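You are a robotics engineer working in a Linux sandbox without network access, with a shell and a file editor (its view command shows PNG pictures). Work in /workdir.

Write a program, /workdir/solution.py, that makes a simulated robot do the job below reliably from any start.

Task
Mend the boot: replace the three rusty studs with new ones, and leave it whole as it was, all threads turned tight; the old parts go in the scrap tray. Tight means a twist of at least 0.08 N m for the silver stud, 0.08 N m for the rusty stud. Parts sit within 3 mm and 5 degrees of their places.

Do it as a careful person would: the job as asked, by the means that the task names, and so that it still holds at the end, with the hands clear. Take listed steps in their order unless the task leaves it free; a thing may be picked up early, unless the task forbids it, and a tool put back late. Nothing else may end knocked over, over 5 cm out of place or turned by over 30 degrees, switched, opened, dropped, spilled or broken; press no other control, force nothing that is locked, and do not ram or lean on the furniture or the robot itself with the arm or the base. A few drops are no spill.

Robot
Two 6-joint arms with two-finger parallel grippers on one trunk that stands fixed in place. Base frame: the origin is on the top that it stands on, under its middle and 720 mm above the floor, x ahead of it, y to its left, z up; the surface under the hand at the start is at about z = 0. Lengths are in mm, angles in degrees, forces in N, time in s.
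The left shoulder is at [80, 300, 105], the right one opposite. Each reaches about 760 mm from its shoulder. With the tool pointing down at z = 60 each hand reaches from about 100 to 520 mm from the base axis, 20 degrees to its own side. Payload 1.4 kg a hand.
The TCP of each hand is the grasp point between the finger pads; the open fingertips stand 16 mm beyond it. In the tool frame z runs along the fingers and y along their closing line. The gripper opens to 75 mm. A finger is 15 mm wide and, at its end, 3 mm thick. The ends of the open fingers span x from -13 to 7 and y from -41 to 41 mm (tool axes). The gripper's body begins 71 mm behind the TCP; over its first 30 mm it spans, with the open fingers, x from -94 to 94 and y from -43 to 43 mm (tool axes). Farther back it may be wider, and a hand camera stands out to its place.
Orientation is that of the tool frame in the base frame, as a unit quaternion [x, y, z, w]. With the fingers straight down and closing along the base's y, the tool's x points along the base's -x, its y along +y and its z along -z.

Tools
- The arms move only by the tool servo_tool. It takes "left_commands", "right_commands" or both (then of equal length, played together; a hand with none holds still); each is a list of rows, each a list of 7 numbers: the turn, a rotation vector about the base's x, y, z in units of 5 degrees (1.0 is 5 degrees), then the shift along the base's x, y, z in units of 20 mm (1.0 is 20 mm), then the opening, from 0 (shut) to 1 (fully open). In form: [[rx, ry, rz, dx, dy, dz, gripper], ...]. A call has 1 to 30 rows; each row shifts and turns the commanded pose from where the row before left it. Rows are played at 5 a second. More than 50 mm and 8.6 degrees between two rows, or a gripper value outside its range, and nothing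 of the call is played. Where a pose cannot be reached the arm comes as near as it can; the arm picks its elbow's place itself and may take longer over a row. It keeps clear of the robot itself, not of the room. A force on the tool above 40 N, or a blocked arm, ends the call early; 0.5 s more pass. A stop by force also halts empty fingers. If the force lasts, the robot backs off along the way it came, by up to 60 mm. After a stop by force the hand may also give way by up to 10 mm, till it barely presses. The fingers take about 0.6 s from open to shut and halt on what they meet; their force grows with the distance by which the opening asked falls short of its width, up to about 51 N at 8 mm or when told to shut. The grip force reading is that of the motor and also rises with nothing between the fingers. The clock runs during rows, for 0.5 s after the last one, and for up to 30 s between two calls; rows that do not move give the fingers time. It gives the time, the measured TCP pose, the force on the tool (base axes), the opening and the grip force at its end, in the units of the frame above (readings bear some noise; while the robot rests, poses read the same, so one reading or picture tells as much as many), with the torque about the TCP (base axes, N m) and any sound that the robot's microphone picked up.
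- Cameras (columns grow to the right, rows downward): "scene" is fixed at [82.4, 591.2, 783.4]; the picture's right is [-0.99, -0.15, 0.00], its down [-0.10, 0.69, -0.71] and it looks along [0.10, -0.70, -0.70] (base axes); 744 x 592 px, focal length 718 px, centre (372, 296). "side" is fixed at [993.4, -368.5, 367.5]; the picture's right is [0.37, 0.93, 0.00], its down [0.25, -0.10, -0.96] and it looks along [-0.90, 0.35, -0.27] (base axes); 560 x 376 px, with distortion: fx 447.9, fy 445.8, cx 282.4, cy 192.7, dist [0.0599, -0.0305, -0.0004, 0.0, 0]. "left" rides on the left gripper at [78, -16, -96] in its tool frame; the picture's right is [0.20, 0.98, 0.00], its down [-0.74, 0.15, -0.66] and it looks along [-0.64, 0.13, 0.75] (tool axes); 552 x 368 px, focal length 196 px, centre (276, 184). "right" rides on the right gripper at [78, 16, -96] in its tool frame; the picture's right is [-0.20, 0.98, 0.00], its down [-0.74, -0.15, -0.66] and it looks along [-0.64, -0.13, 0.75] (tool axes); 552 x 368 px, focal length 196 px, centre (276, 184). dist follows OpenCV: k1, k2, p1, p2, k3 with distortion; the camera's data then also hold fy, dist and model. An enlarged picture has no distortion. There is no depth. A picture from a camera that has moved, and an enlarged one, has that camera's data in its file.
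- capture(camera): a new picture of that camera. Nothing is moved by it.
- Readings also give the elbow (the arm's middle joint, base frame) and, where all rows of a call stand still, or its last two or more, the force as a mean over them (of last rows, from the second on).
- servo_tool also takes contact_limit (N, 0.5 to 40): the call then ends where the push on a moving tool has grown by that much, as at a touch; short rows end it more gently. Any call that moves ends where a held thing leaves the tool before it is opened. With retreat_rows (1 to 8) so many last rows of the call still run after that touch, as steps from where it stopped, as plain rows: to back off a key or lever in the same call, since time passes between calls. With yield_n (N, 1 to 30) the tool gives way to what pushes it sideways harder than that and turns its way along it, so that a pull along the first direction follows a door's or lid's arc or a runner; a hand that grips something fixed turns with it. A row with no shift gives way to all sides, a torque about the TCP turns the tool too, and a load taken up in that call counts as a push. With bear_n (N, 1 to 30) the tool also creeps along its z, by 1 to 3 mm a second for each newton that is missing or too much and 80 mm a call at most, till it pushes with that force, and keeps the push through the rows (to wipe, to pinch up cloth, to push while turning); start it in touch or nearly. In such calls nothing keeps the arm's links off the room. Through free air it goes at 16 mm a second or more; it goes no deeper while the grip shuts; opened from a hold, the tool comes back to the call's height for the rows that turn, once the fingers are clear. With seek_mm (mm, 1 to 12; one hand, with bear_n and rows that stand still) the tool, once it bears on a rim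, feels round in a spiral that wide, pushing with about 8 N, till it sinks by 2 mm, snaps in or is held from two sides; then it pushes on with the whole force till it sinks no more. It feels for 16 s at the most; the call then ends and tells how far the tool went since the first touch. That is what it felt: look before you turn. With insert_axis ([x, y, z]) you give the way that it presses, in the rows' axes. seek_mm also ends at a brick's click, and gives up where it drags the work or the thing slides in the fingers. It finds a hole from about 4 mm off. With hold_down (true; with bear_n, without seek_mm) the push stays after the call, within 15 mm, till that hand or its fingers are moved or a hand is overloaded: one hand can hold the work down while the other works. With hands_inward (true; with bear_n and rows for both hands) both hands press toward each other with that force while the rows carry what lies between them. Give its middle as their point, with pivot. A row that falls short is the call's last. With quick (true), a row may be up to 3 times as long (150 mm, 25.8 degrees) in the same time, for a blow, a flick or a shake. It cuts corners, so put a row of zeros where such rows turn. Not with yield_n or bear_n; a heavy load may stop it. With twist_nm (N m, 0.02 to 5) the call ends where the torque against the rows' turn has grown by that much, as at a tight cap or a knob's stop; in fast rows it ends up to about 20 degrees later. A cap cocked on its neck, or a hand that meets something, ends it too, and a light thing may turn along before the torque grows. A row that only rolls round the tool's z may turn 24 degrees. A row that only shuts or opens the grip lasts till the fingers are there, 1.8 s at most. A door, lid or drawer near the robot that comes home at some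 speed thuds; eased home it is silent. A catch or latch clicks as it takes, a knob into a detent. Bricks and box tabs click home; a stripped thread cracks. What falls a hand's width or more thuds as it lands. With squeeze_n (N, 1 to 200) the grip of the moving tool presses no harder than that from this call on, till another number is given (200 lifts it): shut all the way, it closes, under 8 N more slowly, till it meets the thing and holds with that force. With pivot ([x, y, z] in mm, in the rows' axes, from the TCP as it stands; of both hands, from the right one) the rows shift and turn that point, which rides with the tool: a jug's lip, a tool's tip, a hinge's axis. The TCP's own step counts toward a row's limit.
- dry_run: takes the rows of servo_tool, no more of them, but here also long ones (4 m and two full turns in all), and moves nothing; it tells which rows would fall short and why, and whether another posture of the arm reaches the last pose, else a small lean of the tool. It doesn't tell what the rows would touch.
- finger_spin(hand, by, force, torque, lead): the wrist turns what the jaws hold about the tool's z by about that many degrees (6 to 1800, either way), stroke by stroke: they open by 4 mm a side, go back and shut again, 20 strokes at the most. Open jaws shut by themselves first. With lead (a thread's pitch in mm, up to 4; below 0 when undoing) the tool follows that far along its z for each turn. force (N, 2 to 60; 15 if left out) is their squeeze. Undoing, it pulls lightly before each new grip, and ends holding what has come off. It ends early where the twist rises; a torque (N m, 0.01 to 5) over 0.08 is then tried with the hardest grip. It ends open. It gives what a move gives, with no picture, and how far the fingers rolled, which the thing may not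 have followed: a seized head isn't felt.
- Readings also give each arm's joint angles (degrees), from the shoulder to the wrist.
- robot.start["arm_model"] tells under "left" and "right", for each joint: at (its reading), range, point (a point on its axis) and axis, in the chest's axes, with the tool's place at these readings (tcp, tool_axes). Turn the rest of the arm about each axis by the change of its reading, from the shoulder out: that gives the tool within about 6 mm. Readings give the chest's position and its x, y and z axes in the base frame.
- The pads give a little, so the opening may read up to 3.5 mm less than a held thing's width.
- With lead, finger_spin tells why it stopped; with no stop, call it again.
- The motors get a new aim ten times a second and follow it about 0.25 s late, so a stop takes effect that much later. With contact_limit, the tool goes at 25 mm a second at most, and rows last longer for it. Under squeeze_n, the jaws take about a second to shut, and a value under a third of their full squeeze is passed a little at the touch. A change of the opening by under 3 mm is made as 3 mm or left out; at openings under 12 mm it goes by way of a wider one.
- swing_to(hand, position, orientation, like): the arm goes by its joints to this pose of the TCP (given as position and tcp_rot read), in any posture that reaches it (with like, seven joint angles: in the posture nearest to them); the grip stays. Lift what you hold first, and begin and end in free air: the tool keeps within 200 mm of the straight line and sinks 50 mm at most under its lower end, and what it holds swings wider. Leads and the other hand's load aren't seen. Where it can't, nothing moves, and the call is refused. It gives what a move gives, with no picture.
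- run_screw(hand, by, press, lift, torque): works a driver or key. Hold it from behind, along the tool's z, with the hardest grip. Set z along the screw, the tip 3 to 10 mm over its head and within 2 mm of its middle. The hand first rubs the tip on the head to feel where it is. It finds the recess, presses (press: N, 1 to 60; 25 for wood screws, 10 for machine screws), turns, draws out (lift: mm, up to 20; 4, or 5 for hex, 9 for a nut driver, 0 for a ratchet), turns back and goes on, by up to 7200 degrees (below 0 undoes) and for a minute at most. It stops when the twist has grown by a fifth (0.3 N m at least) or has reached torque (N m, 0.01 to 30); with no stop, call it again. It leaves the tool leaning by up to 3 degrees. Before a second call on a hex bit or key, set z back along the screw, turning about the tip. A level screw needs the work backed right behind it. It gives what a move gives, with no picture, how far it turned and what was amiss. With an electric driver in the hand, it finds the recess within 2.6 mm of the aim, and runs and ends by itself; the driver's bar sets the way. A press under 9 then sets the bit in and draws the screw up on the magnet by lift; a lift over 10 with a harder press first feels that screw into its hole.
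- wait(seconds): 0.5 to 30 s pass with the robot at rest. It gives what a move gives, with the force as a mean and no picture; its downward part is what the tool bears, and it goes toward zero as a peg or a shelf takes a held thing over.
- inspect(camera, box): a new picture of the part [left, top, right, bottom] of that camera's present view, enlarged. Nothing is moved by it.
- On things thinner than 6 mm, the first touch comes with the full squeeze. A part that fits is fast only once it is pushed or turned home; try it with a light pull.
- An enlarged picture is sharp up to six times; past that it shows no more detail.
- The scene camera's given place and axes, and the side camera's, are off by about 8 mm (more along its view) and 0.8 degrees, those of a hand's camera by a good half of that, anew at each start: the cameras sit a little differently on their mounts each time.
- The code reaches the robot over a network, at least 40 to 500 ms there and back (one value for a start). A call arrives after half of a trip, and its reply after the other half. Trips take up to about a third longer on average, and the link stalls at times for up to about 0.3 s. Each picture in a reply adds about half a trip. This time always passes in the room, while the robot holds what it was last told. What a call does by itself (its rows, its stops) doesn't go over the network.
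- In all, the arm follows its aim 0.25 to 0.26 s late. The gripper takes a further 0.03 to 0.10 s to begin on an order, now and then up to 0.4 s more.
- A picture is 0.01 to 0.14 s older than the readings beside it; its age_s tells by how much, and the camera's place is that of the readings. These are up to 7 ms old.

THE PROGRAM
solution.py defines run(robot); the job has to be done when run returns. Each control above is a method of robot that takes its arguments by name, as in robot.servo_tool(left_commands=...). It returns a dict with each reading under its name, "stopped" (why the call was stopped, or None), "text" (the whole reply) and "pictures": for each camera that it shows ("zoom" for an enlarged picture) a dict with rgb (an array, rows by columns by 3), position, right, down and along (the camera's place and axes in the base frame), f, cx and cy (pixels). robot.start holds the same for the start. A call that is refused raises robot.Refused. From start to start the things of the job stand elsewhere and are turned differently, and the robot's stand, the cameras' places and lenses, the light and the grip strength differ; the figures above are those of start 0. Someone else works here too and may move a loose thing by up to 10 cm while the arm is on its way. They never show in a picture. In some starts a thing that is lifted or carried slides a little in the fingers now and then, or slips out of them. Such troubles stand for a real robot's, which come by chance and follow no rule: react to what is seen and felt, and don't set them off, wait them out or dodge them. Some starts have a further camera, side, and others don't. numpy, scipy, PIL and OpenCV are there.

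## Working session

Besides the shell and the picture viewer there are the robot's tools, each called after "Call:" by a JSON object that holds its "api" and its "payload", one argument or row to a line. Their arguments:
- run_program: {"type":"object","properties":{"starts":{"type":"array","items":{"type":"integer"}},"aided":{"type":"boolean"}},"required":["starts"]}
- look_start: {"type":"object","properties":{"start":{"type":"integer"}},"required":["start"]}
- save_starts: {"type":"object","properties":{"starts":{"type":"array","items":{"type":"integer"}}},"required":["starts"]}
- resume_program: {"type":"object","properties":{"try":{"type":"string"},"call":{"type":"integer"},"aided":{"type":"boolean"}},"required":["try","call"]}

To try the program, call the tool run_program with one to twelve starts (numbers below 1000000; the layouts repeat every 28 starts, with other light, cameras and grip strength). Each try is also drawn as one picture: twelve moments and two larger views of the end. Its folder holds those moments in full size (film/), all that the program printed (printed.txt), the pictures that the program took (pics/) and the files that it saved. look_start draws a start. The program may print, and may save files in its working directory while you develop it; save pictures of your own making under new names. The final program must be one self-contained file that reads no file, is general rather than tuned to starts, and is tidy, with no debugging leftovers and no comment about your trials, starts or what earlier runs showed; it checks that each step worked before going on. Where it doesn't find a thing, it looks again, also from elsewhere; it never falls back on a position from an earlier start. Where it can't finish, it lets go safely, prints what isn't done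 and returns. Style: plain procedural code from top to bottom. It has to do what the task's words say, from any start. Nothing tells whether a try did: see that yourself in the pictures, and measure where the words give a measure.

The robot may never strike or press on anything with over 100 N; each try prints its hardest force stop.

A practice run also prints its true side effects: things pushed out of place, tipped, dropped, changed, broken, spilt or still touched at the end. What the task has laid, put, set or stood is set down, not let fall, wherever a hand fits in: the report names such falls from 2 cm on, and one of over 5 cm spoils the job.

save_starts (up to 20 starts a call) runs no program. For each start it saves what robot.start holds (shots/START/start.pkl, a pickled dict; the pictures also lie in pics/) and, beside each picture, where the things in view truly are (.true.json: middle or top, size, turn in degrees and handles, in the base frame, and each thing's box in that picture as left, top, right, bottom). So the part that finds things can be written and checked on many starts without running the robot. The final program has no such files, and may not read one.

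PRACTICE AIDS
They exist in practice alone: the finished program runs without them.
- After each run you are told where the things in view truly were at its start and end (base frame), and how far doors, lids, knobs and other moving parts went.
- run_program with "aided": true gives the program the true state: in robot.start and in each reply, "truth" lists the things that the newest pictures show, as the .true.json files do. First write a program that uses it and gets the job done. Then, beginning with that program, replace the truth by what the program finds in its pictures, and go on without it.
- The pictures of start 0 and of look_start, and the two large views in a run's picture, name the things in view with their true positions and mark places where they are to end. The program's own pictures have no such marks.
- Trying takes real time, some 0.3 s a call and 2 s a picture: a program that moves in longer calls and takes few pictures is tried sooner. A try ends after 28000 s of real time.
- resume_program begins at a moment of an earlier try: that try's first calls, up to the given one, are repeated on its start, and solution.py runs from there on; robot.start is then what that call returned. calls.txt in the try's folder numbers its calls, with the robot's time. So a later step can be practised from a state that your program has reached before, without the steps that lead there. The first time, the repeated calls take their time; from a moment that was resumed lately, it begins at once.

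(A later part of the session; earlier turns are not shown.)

View /workdir/pics/v.png

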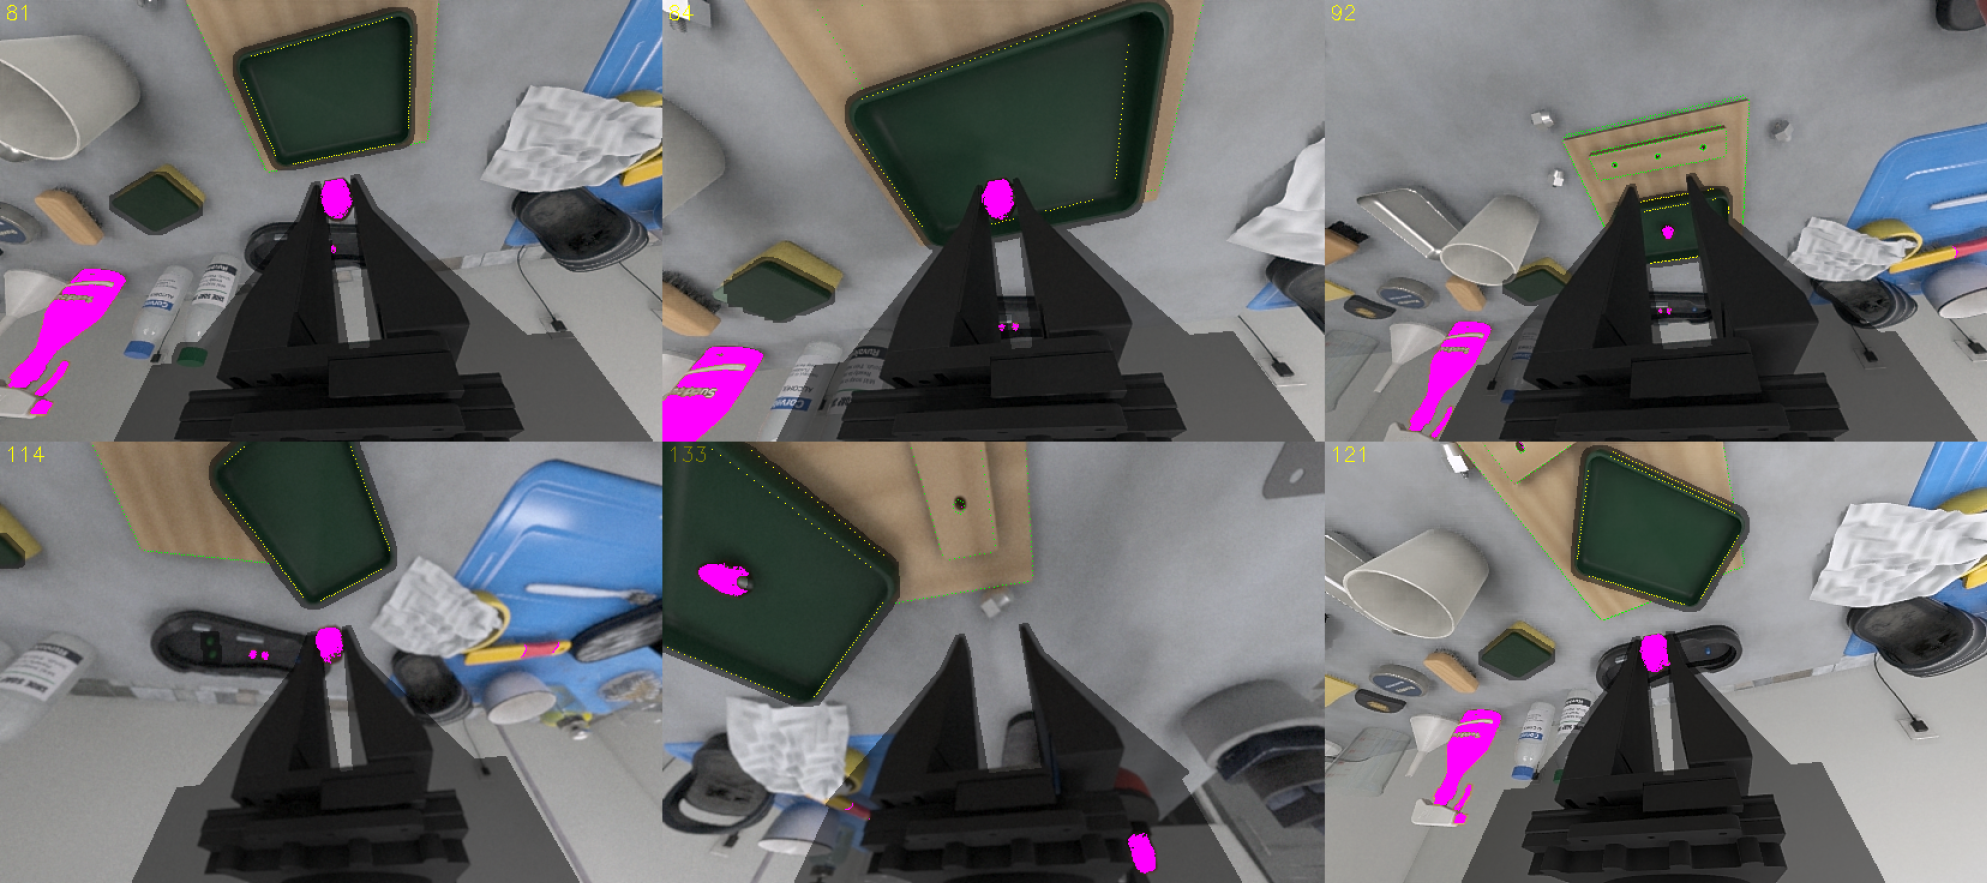

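```bash
cd /workdir; wc -l src/*; cat src/a_arm.py
```

```text
  258 src/a_arm.py
  198 src/b_edges.py
   90 src/c_models.py
  181 src/d_sight.py
  114 src/e_ways.py
  171 src/f_finding.py
  142 src/g_turning.py
  269 src/h_carrying.py
  101 src/i_job.py
 1524 total
import cv2
import numpy as np
from scipy.spatial.transform import Rotation

STATE = {}
ARM = {'left': {'slots': np.arange(12)}, 'right': {'slots': np.arange(12, 24)}}


class Trouble(Exception):
    """A step didn't work and has to be begun again."""


# ---------------------------------------------------------------- geometry

UP = np.array([0.0, 0.0, 1.0])
DOWN = np.diag([-1.0, 1.0, -1.0])


def unit(v):
    v = np.asarray(v, float)
    return v / (np.linalg.norm(v) + 1e-12)


def rot(degrees):
    """Rotation matrix of a rotation vector."""
    return cv2.Rodrigues(np.radians(np.asarray(degrees, float)))[0]


def rotvec(R):
    return Rotation.from_matrix(R).as_rotvec(degrees=True)


def spin(yaw):
    return rot([0, 0, yaw])


def facing(yaw, lean=0.0):
    """Tool axes with the camera looking toward yaw, and the fingers leaning that way from straight down."""
    return spin(yaw) @ rot([0, -lean, 0]) @ DOWN


def heading(v):
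    return float(np.degrees(np.arctan2(v[1], v[0])))


def wrap(angle, period=360):
    return (angle + period / 2) % period - period / 2


def turn_onto(a, b):
    """The least rotation that takes the direction a to b."""
    axis = np.cross(unit(a), unit(b))
    return rot(unit(axis) * np.degrees(np.arctan2(np.linalg.norm(axis), unit(a) @ unit(b))))


# ---------------------------------------------------------------- arms

JOINTS = [0, 1, 3, 4, 5, 6]
PLAY = np.array([0.28, 0.65, 0.6, 0.58, 0.47, 0.4])     # degrees by which friction makes each joint trail its aim


def call(name, **arguments):
    try:
        reply = getattr(STATE['robot'], name)(**arguments)
    except STATE['robot'].Refused as refusal:
        raise Trouble(f'{name} was refused: {refusal}') from None
    if 'time' in reply:
        STATE['reading'] = reply
    return reply


def reading(hand, name):
    return STATE['reading'][f'{hand}_{name}']


def read_pose(hand):
    return np.array(reading(hand, 'position')), Rotation.from_quat(reading(hand, 'tcp_rot')).as_matrix()


def set_up_arm(hand):
    start = STATE['reading']
    model = {key: np.array(value, float) for key, value in start['arm_model'][hand].items()}
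    ARM[hand].update(model=model, chest=np.array(start['chest position']), limits=model['range'][JOINTS],
                     aim=read_pose(hand), sag=np.zeros(6), opening=1.0,
                     offsets=np.zeros(6), shift=np.zeros(3), twist=np.eye(3), held=None, parked=False)
    ARM[hand]['sighted at'] = joints(hand)


def forward(hand, q):
    """Tool pose and Jacobian (per degree) at the joint angles q."""
    model = ARM[hand]['model']
    R, t, axes, points = np.eye(3), ARM[hand]['chest'], np.zeros((6, 3)), np.zeros((6, 3))
    for i, j in enumerate(JOINTS):
        axes[i], points[i] = R @ unit(model['axis'][j]), R @ model['point'][j] + t
        T = rot(axes[i] * (q[i] - model['at'][j]))
        R, t = T @ R, T @ (t - points[i]) + points[i]
    p = R @ model['tcp'] + t
    return p, R @ model['tool_axes'].T, np.vstack([np.radians(np.cross(axes, p - points)).T, axes.T])


def inverse(hand, p, R, q):
    """Joint angles near q for a tool pose; NaN where there are none."""
    q = np.array(q, float)
    for _ in range(30):
        p_now, R_now, J = forward(hand, q)
        error = np.r_[p - p_now, rotvec(R @ R_now.T)]
        if np.abs(error).max() < 0.01:
            return q
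        step = np.linalg.solve(J.T @ J + 1e-4 * np.eye(6), J.T @ error)
        q += step * min(1.0, 25 / np.abs(step).max())
    return np.full(6, np.nan)


def joints(hand):
    q = np.array(reading(hand, 'joint angles'))[JOINTS]
    fine = inverse(hand, *read_pose(hand), q)
    return fine if np.abs(fine - q).max() < 1 else q


def tool(hand, q=None):
    """Where the tool is believed to be truly: the readings with the corrections found by sight."""
    arm = ARM[hand]
    p, R, _ = forward(hand, (joints(hand) if q is None else q) + arm['offsets'])
    return p + arm['shift'], arm['twist'] @ R


def solve(hand, p, R, near=None):
    """Joint readings at which the tool truly has this pose."""
    arm = ARM[hand]
    if near is None:
        turn = bearing(hand, p + R @ [-44, 0, -170])
        pitch, swing, roll = Rotation.from_matrix(spin(-turn) @ R @ DOWN).as_euler('YXZ', degrees=True)
        mirror = arm['model']['axis'][0][2]
        near = [mirror * turn, 10, 105, 65 + pitch, 90 - mirror * swing, -mirror * roll]
    return inverse(hand, p - arm['shift'], arm['twist'].T @ R, np.array(near) + arm['offsets']) - arm['offsets']


def leaning(hand, p, R, near=None):
    """Joint readings for a pose, with the tool leaning outward by as little as the wrist needs."""
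    limits, lean = ARM[hand]['limits'], 0.0
    while lean < 70:
        q = solve(hand, p, rot(spin(bearing(hand, p)) @ [0, -lean, 0]) @ R, near)
        excess = 10.0 if np.isnan(q).any() else q[3] - limits[3, 1] + 1.5
        if excess < 0:
            return np.clip(q, limits[:, 0] + 1, limits[:, 1] - 1)
        lean += 0.5 * excess + 0.1
    raise Trouble('a place is out of reach')


def leeway(hand, q):
    """Degrees left to the nearest joint limit."""
    limits = ARM[hand]['limits']
    return -180.0 if np.isnan(q).any() else min((q - limits[:, 0]).min(), (limits[:, 1] - q).min())


def bearing(hand, p):
    return heading(p - ARM[hand]['model']['point'][0])


def send(hand, aims, rest=0, **options):
    """Plays the poses in aims as rows. Tells whether the twist that was watched for ended them."""
    arm = ARM[hand]
    aims = list(aims) + [aims[-1]] * rest
    for first in range(0, len(aims), 30):
        rows = []
        for p, R in aims[first:first + 30]:
            row = np.r_[rotvec(R @ arm['aim'][1].T) / 5, (p - arm['aim'][0]) / 20, arm['opening']]
            rows.append(np.round(row, 5).tolist())
            arm['aim'] = p, R
        reply = call('servo_tool', **{f'{hand}_commands': rows}, **options)
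        if reply['stopped'] or 'now the measured' in reply['text']:
            arm['aim'] = read_pose(hand)
        if reply['stopped']:
            if 'twist_nm' in options and 'torque grew' in reply['stopped']:
                return True
            raise Trouble(reply['stopped'])
    return False


def follow(hand, path, speed=30.0, rate=7.5, free=True, share=0.9, **options):
    """Takes the joints along a path, each led by its play so that friction doesn't bend the way."""
    arm, start = ARM[hand], joints(hand)
    limits = arm['limits']
    aims, before, lead = [arm['aim']], start, np.zeros(6)
    if rate > 8:
        options['quick'] = True
    for q in path:
        lead = np.where(np.abs(q - before) > 0.04, share * PLAY * np.sign(q - before), 0.7 * lead)
        p, R, _ = forward(hand, np.clip(q + lead + arm['sag'], limits[:, 0] + 0.2, limits[:, 1] - 0.2))
        p0, R0 = aims[-1]
        turn = rotvec(R @ R0.T)
        parts = int(max(np.linalg.norm(p - p0) / (speed + 12), np.linalg.norm(turn) / (rate + 3 if rate > 8 else 8.5))) + 1
        aims += [(p0 + (p - p0) * i / parts, rot(turn * i / parts) @ R0) for i in range(1, parts + 1)]
        before = q
    stopped = send(hand, aims[1:], **options)
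    if free and not stopped:
        now = joints(hand)
        lag = inverse(hand, *arm['aim'], now) - now
        if not np.isnan(lag).any():
            moved = (np.abs(now - start) > 0.25) & (np.abs(lead) == share * PLAY)
            arm['sag'] = np.clip(np.where(moved, 0.6 * arm['sag'] + 0.4 * (lag - lead / share), arm['sag']), lag - PLAY, lag + PLAY)
    return stopped


def line(hand, p, R, speed=30.0, rate=7.0, start=None):
    """Joint path for a straight way to a pose."""
    q = joints(hand) if start is None else start
    p0, R0 = tool(hand, q)
    turn = rotvec(R @ R0.T)
    count = int(max(np.linalg.norm(p - p0) / speed, np.linalg.norm(turn) / rate)) + 1
    path = []
    for i in range(1, count + 1):
        q = leaning(hand, p0 + (p - p0) * i / count, rot(turn * i / count) @ R0, q)
        path.append(q)
    return path


def move(hand, p, R, speed=30.0, rate=7.0, **options):
    follow(hand, line(hand, p, R, speed, rate), speed, rate, **options)


def between(hand, start, goal):
    """Joint path on which all joints move together."""
    poses = [forward(hand, start + (goal - start) * t) for t in np.linspace(0, 1, 21)]
    pace = max(max(np.linalg.norm(b[0] - a[0]) / 30, np.linalg.norm(rotvec(b[1] @ a[1].T)) / 12)
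               for a, b in zip(poses, poses[1:]))
    return list(np.linspace(start, goal, int(20 * pace) + 2)[1:])


def settle(hand, p, R, point, within, tries):
    """Brings a point of the tool (tool axes) to p, with the tool about at R, by small steps of as few joints as will do."""
    for _ in range(tries):
        q = joints(hand)
        p_now, R_now = tool(hand, q)
        error = np.r_[p - p_now - R_now @ point, rotvec(R @ R_now.T)]
        if np.linalg.norm(error[:3]) < within and np.linalg.norm(error[3:]) < 2.5:
            return
        J = forward(hand, q)[2]
        J[:3] += np.radians(np.cross(J[3:].T, R_now @ point)).T
        weight = np.array([1, 1, 1, 0.25, 0.25, 0.25])
        used = np.ones(6, bool)
        for _ in range(3):
            A = J * used * weight[:, None]
            step = np.linalg.solve(A.T @ A + 0.01 * np.eye(6), A.T @ (error * weight))
            used &= np.abs(step) > 0.07
        follow(hand, [q + 0.8 * step * used], share=0.7)


def open_to(hand, width):
    ARM[hand]['opening'] = min(1.0, width / 75)
    send(hand, [ARM[hand]['aim']], rest=1)


def shut(hand, squeeze):
    """Shuts the fingers and returns the width that they reach."""
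    ARM[hand]['opening'] = 0.0
    send(hand, [ARM[hand]['aim']], rest=2, squeeze_n=squeeze)
    return reading(hand, 'grip_width')
```

```bash
cd /workdir; cat src/b_edges.py src/c_models.py
```

```text
# ---------------------------------------------------------------- fitting models to pictures
# A model is a function of the eye's place that gives the visible edges, as rows of point and tangent.


def along_line(corners, step, closed=False, trim=0.0):
    """Evenly spaced edge rows along a polyline."""
    corners = np.asarray(corners, float)
    sides = np.diff(np.vstack([corners, corners[:1]]) if closed else corners, axis=0)
    lengths = np.linalg.norm(sides, axis=1)
    keep = lengths > 1e-6
    sides, lengths, corners = sides[keep], lengths[keep], corners[:len(keep)][keep]
    marks = np.r_[0, np.cumsum(lengths)]
    count = max(1, round((marks[-1] - 2 * trim) / step))
    s = trim + (np.arange(count) + 0.5) * (marks[-1] - 2 * trim) / count
    i = np.clip(np.searchsorted(marks, s) - 1, 0, len(lengths) - 1)
    tangents = sides[i] / lengths[i, None]
    return np.c_[corners[i] + tangents * (s - marks[i])[:, None], tangents]


def ring(centre, radius, count):
    a = np.arange(count) * 2 * np.pi / count
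    outward = np.c_[np.cos(a), np.sin(a), np.zeros(count)]
    return np.c_[centre + radius * outward, np.cross(UP, outward)]


def outline(profile, eye, step):
    """Silhouette of a convex turned body with the profile (radius, height)."""
    view = unit(eye - UP * profile[:, 1].mean())
    across = unit(np.cross(view, [0.013, 0.007, 1]))
    a = (np.arange(48)[:, None] + 0.5) * np.pi / 24
    normal = np.cos(a) * across + np.sin(a) * np.cross(view, across) + view * 0.8 * profile[:, 0].max() / np.linalg.norm(eye)
    radial = np.hypot(normal[:, :1], normal[:, 1:2]) + 1e-9
    k = np.argmax(radial * profile[:, 0] + normal[:, 2:] * profile[:, 1], axis=1)
    return along_line(np.c_[normal[:, :2] / radial * profile[k, :1], profile[k, 1]], step, True)


def unhidden(edges, eye, inside, depth=28.0):
    """The edges whose line of sight doesn't pass through the solid that inside tells."""
    rays = eye - edges[:, :3]
    rays /= np.linalg.norm(rays, axis=1)[:, None]
    samples = edges[:, None, :3] + np.geomspace(0.7, depth, 14)[:, None] * rays[:, None]
    return edges[~inside(samples).any(axis=1)]


def placed(edges, p, R):
    return np.c_[edges[:, :3] @ R.T + p, edges[:, 3:] @ R.T]


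def project(picture, points):
    d = (np.asarray(points, float) - picture['eye']) @ picture['axes']
    return picture['centre'] + picture['f'] * d[..., :2] / np.maximum(d[..., 2:], 1.0)


def on_level(picture, pixels, z):
    """Where the rays through these pixels meet the height z."""
    pixels = np.asarray(pixels, float)
    rays = np.concatenate([(pixels - picture['centre']) / picture['f'], np.ones(pixels.shape[:-1] + (1,))], -1) @ picture['axes'].T
    return picture['eye'] + rays * (z - picture['eye'][2]) / np.minimum(rays[..., 2:], -1e-3)


def in_view(picture, points, margin=3):
    """Which points show in the picture, clear of its border and of the hand."""
    height, width = picture['hidden'].shape
    u, v = np.moveaxis(project(picture, points), -1, 0)
    inside = (u > margin) & (u < width - margin) & (v > margin) & (v < height - margin)
    return inside & (picture['hidden'][np.clip(v, 0, height - 1).astype(int), np.clip(u, 0, width - 1).astype(int)] == 0)


def visible(picture, model, p, R):
    edges = placed(model((picture['eye'] - p) @ R), p, R)
    return edges[in_view(picture, edges[:, :3])]


def edge_normals(picture, edges):
    pixels = project(picture, edges[:, :3])
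    tangents = project(picture, edges[:, :3] + 0.1 * edges[:, 3:]) - pixels
    tangents /= np.linalg.norm(tangents, axis=1)[:, None] + 1e-9
    return pixels, np.c_[-tangents[:, 1], tangents[:, 0]]


def contrast(picture, pixels, normals, blur=0.9):
    """Contrast across edges with these normals at the pixels (edges by samples by 2)."""
    key = ('gradient', round(blur, 1))
    if key not in picture:
        smooth = cv2.GaussianBlur(np.sqrt(picture['rgb'].astype(np.float32) + 6) * 10, (0, 0), key[1])
        picture[key] = [cv2.Sobel(smooth, cv2.CV_32F, dx, 1 - dx, scale=0.125) for dx in (1, 0)]
    at = (pixels - 0.5).astype(np.float32)
    gx, gy = (cv2.remap(g, at, None, cv2.INTER_LINEAR) for g in picture[key])
    nx, ny = normals.astype(np.float32).T[:, :, None, None]
    across, along = gx * nx + gy * ny, gy * nx - gx * ny
    across, along = (np.sqrt(np.einsum('ijk,ijk->ij', g, g) / 3) for g in (across, along))
    return np.maximum(across - 0.7 * along, 0)


def match_edges(picture, edges, reach):
    """For each edge: its pixel, normal, distance to the best edge within reach and that edge's weight."""
    pixels, normals = edge_normals(picture, edges)
    s = np.arange(-reach, reach + 0.1, 0.5)
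    g = contrast(picture, pixels[:, None] + s[:, None] * normals[:, None], normals)
    peak = np.zeros(g.shape, bool)
    peak[:, 1:-1] = (g[:, 1:-1] >= g[:, :-2]) & (g[:, 1:-1] > g[:, 2:])
    merit = peak * g / (g + 2.5) * np.exp(-0.5 * (s / (0.7 * reach)) ** 2)
    k, i = np.clip(merit.argmax(axis=1), 1, len(s) - 2), np.arange(len(edges))
    a, b, c = g[i, k - 1], g[i, k], g[i, k + 1]
    distance = s[k] + 0.5 * np.clip((a - c) / (2 * (a - 2 * b + c) - 1e-6), -1, 1)
    return pixels, normals, distance, np.where(merit.max(axis=1) > 0, b ** 2 / (b ** 2 + 1), 0)


def fit(pictures, model, p, R, reaches, doubt=(30, 30, 30, 10, 10, 10), prior=None, axes=np.eye(3)):
    """Refines a model's pose. Returns it with the share of edges found and the information matrix."""
    p0, R0 = prior or (p, R)
    stiffness = np.asarray(doubt, float) ** -2
    for reach in reaches:
        rows = []
        for picture in pictures:
            edges = visible(picture, model, p, R)
            if len(edges) < 8:
                continue
            pixels, normals, distance, weight = match_edges(picture, edges, reach)
            depth = (edges[:, :3] - picture['eye']) @ picture['axes'][:, 2:]
            slope = np.c_[picture['f'] * normals, -(normals * (pixels - picture['centre'])).sum(axis=1)] @ picture['axes'].T / depth
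            rows.append(np.c_[slope @ axes, np.radians(np.cross(edges[:, :3] - p, slope)) @ axes, distance, weight])
        if not rows:
            return p, R, 0.0, np.zeros((6, 6))
        rows = np.vstack(rows)
        J, distance, weight = rows[:, :6], rows[:, 6], rows[:, 7]
        back = np.r_[(p0 - p) @ axes, rotvec(R0 @ R.T) @ axes]
        step, scale = np.zeros(6), max(0.6, 0.3 * reach)
        for _ in range(5):
            w = weight / (1 + ((distance - J @ step) / scale) ** 2) ** 2 / (2 * scale) ** 2
            information = J.T @ (J * w[:, None])
            step = np.linalg.solve(information + np.diag(stiffness), J.T @ (w * distance) + back * stiffness)
        p, R = p + axes @ step[:3], rot(axes @ step[3:]) @ R
    return p, R, float(np.mean(weight * np.exp(-0.5 * ((distance - J @ step) / 0.8) ** 2))), information


def grid(axes, spans, steps):
    ticks = [np.arange(-int(span / step), int(span / step) + 1) * step for span, step in zip(spans, steps)]
    return np.stack([t.ravel() for t in np.meshgrid(*ticks)], axis=1) @ np.asarray(axes)


def best_shift(picture, edges, shifts, blur):
    """The shift under which the edges meet most contrast, and its score."""
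    if len(edges) < 8:
        return np.zeros(3), 0.0
    normals, scores = edge_normals(picture, edges)[1], []
    for part in np.array_split(shifts, len(shifts) // 4000 + 1):
        points = edges[:, None, :3] + part
        g = contrast(picture, project(picture, points), normals, blur) * blur
        scores.append(np.where(in_view(picture, points), g / (g + 2.5), 0.1).mean(axis=0))
    scores = np.concatenate(scores)
    return shifts[scores.argmax()], float(scores.max())



def top_view(picture, middle, span, step):
    """The picture laid flat at the height of middle: the cells' places, their colours and whether they are seen."""
    x, y = np.meshgrid(*[np.arange(-span, span, step)] * 2)
    places = middle + np.dstack([x, y, 0 * x])
    rgb = cv2.GaussianBlur(picture['rgb'], (0, 0), max(0.3, 0.3 * step * picture['f'] / np.linalg.norm(picture['eye'] - middle)))
    return places, cv2.remap(rgb, (project(picture, places) - 0.5).astype(np.float32), None, cv2.INTER_LINEAR), in_view(picture, places)


def search(picture, model, middle, turns, span, step):
    """For each of the turns, the score and the place, level with middle, at which a model suits a picture best."""
    eye = picture['eye'] - middle
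    figures = []
    for R in turns:
        edges = placed(model(eye @ R), 0, R)
        edges = edges[np.abs(edges[:, 2]) * span < 4 * step * eye[2]]
        a, b = (eye[:2] + (ends - eye)[:, :2] * eye[2] / (eye[2] - ends[:, 2:]) for ends in (edges[:, :3], edges[:, :3] + 0.1 * edges[:, 3:]))
        figures.append((np.rint(a / step).astype(int), 2 * np.arctan2(*(b - a).T)))
    half = max(np.abs(cells).max() for cells, _ in figures)
    places, colours, seen = top_view(picture, middle, span + half * step, step)
    gx, gy = (cv2.Sobel(np.sqrt(colours.astype(np.float32) + 6) * 10, cv2.CV_32F, dx, 1 - dx, scale=0.125) for dx in (1, 0))
    field = np.dstack([(gx * gx - gy * gy).mean(axis=2), (2 * gx * gy).mean(axis=2)])
    size = np.linalg.norm(field, axis=2)
    sharp = cv2.morphologyEx(np.sqrt(size), cv2.MORPH_TOPHAT, np.ones((5, 5)))
    field = cv2.GaussianBlur(field * (seen * sharp / (sharp + 1.5) / (size + 1e-6))[..., None], (0, 0), 1.0)
    found = []
    for R, (cells, angles) in zip(turns, figures):
        kernel = np.zeros((2 * half + 1, 2 * half + 1, 2), np.float32)
        np.add.at(kernel, tuple(cells.T[::-1] + half), np.c_[np.cos(angles), -np.sin(angles)] / len(cells))
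        _, score, _, (x, y) = cv2.minMaxLoc(cv2.matchTemplate(field, kernel, cv2.TM_CCORR))
        found.append((score, places[y + half, x + half], R))
    return sorted(found, key=lambda pose: -pose[0])


def locate(picture, model, middle, turns, span, step, doubt, heights=(0,), count=4):
    """Searches a picture for a model and fits it. Returns its pose and the share of all its edges that are found."""
    best = middle, turns[0], 0.0
    for height in heights:
        for _, p, R in search(picture, model, middle + UP * height, turns, span, step)[:count]:
            p, R, quality, _ = fit([picture], model, p, R, [8, 6, 4, 3, 2, 2], doubt)
            quality *= np.sqrt(in_view(picture, placed(model((picture['eye'] - p) @ R), p, R)[:, :3]).mean())
            best = max(best, (p, R, quality), key=lambda pose: pose[2])
    return best

# ---------------------------------------------------------------- shapes
# Stud axes: the origin is in the hexagon's middle, z runs to the dome and x to a corner.

HEX_RADIUS, HEX_HALF, TIP = 17 / np.sqrt(3), 4.5, 10.5
DOME = np.array([[7.95, 4.5], [6.1, 11.0], [5.8, 11.9], [4.95, 12.75], [3.6, 13.45], [1.9, 13.9], [0.0, 14.05]])
CORNERS = [spin(a) @ [HEX_RADIUS, 0, -HEX_HALF] for a in range(0, 361, 60)]
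FLATS = np.array([spin(a)[:, 0] for a in (30, 90, 150)])
HEX_EDGES = np.vstack([along_line(ends, 1.5, trim=0.6) for a, b in zip(CORNERS, CORNERS[1:])
                       for ends in ([a, b], [a + 2 * HEX_HALF * UP, b + 2 * HEX_HALF * UP], [a, a + 2 * HEX_HALF * UP])])
STUD_HULL = np.vstack([CORNERS, np.add(CORNERS, 2 * HEX_HALF * UP)] + [ring(UP * z, radius, 12)[:, :3] for radius, z in ((2.5, -TIP), DOME[2], DOME[4])])

# Boot axes: the origin is in the middle of the sole's face, x runs to the toe and z up.
SOLE_HEIGHT, BOSS_RADIUS, BOSS_HEIGHT = 107.0, 10.75, 7.0
SEATS = np.array([[x, side * y, BOSS_HEIGHT] for x, y in ((-98.2, 21.4), (24.4, 29.85), (81.2, 25.9)) for side in (-1, 1)])
SOLE = np.array([[-131.9, 3.0], [-127.9, 19.5], [-117.6, 30.2], [-105, 33.6], [-93, 35.4], [-60, 34.5], [-30, 34.5], [-21, 35.2],
                 [0, 39.5], [25, 45.35], [59, 46.7], [81, 43.75], [100, 37.2], [111.5, 30.3], [127.3, 14.0], [131.9, 3.0]])
SOLE_RIM = np.c_[np.vstack([SOLE * [1, -1], SOLE[::-1]]), np.zeros(2 * len(SOLE))]
STRIPE = [[-70.2, -4.75, 1.1], [103.8, -4.75, 1.1], [103.8, 4.75, 1.1], [-70.2, 4.75, 1.1]]
BOOT_EDGES = np.vstack([along_line(SOLE_RIM, 3, True), along_line(SOLE_RIM - 5.8 * UP, 3, True), along_line(STRIPE, 2.5, True)]
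                       + [ring(seat - UP * drop, BOSS_RADIUS, 30) for seat in SEATS for drop in (0, BOSS_HEIGHT)])

# Board, tray and cup: the origin is in the middle of the top face or rim.
BOARD_HEIGHT, BOARD_HALF, RACK_HEIGHT, RACK_HALF, RACK_MIDDLE = 8.0, np.array([100, 110]), 10.0, np.array([75, 16]), np.array([0, -72])
TRAY_DEPTH, TRAY_HALF = 18.0, np.array([75, 55])
CUP_HEIGHT, CUP_RADIUS = 95.0, 38.0


def in_stud(points):
    radius, z = np.hypot(points[..., 0], points[..., 1]), points[..., 2]
    hexagon = (np.abs(points @ FLATS.T).max(axis=-1) < 8.42) & (np.abs(z) < HEX_HALF - 0.08)
    dome = (z > 0) & (radius < np.interp(z, DOME[:, 1], DOME[:, 0]) - 0.25)
    return hexagon | dome | ((z > 0.1 - TIP) & (z < 0) & (radius < 2.3))


def stud_model(eye):
    shank = np.array([[2.5, -HEX_HALF], [2.5, -TIP]])
    return unhidden(np.vstack([HEX_EDGES, outline(DOME, eye, 1.5), outline(shank, eye, 1.2)]), eye, in_stud)


def boot_model(eye):
    """The sole with its bosses, and the domes of the studs that are known to sit tight."""
    seated = SEATS[[state in ('rusty', 'silver', 'unknown') for state in STATE['seats']]]

    def inside(points):
        solid = (points[..., 2] < -0.05) & (np.abs(points[..., 1]) < np.interp(points[..., 0], *SOLE.T, left=-1, right=-1) - 0.1)
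        for seat, state in zip(SEATS, STATE['seats']):
            top = -0.05 if state == 'empty' else 15
            solid |= (np.hypot(points[..., 0] - seat[0], points[..., 1] - seat[1]) < BOSS_RADIUS - 0.15 - 0.25 * np.maximum(points[..., 2] - seat[2], 0)) & (points[..., 2] < seat[2] + top)
        return solid

    domes = [placed(outline(DOME, eye - seat, 1.5), seat, np.eye(3)) for seat in seated + HEX_HALF * UP]
    return unhidden(np.vstack([BOOT_EDGES] + domes), eye, inside, 40)


def box_edges(eye, middle, half, top, bottom, trim=2.0):
    """The top edges of an upright box, and its bottom edges on the sides that face the eye."""
    corners = middle + half * np.array([[-1, -1], [1, -1], [1, 1], [-1, 1], [-1, -1]])
    upper = np.vstack([along_line(np.c_[[a, b], [top, top]], 3, trim=trim) for a, b in zip(corners, corners[1:])])
    facing = (np.cross(upper[:, 3:], UP) * (eye - upper[:, :3])).sum(axis=1) > 0.15 * abs(eye[2])
    return np.vstack([upper, placed(upper[facing], UP * (bottom - top), np.eye(3))])


def board_model(eye):
    holes = [ring(np.r_[RACK_MIDDLE + [x, 0], RACK_HEIGHT], 3, 12) for x in (-50, 0, 50)]
    return np.vstack([box_edges(eye, 0, BOARD_HALF, 0, -BOARD_HEIGHT), box_edges(eye, RACK_MIDDLE, RACK_HALF, RACK_HEIGHT, 0)] + holes)


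def tray_model(eye):
    return np.vstack([box_edges(eye, 0, TRAY_HALF, 0, -TRAY_DEPTH - 4, 14)])


def cup_model(eye):
    return np.vstack([ring(np.zeros(3), CUP_RADIUS - wall, 60) for wall in (0, 3)])


def finger_edges(width):
    lines = np.array([[[6, 3.0, 15], [6, 7.7, -11]], [[6, 7.7, -11], [6, 12.2, -22]], [[6, 0.5, 16], [6, 2.6, 16]],
                      [[5, 0, 16], [-5, 0, 16]], [[-7, 0, 14.9], [-30.6, 0.8, -12]]]) + [0, width / 2, 0]
    return np.vstack([along_line(ends * [1, side, 1], 1.0) for ends in lines for side in (-1, 1)])


def hand_solids(width):
    """Convex parts that cover the fingers and the gripper's front, in tool axes."""
    tip = [(6.5, 16.5, 3.3), (-7, 16.5, 3.3), (6.5, -11, 8.2), (-31, -11, 8.2)]
    root = [(6.5, -11, 8.2), (-31, -11, 8.2), (8, -70, 36), (-56, -40, 20), (-95, -60, 25)]
    fingers = [np.array([[x, side * (width / 2 + y), z] for x, z, thick in part for y in (0, thick)])
               for part in (tip, root) for side in (-1, 1)]
    return fingers + [np.array([[x, y, z] for x in (-95, 9) for y in (-50, 50) for z in (-66, -100)])]
```

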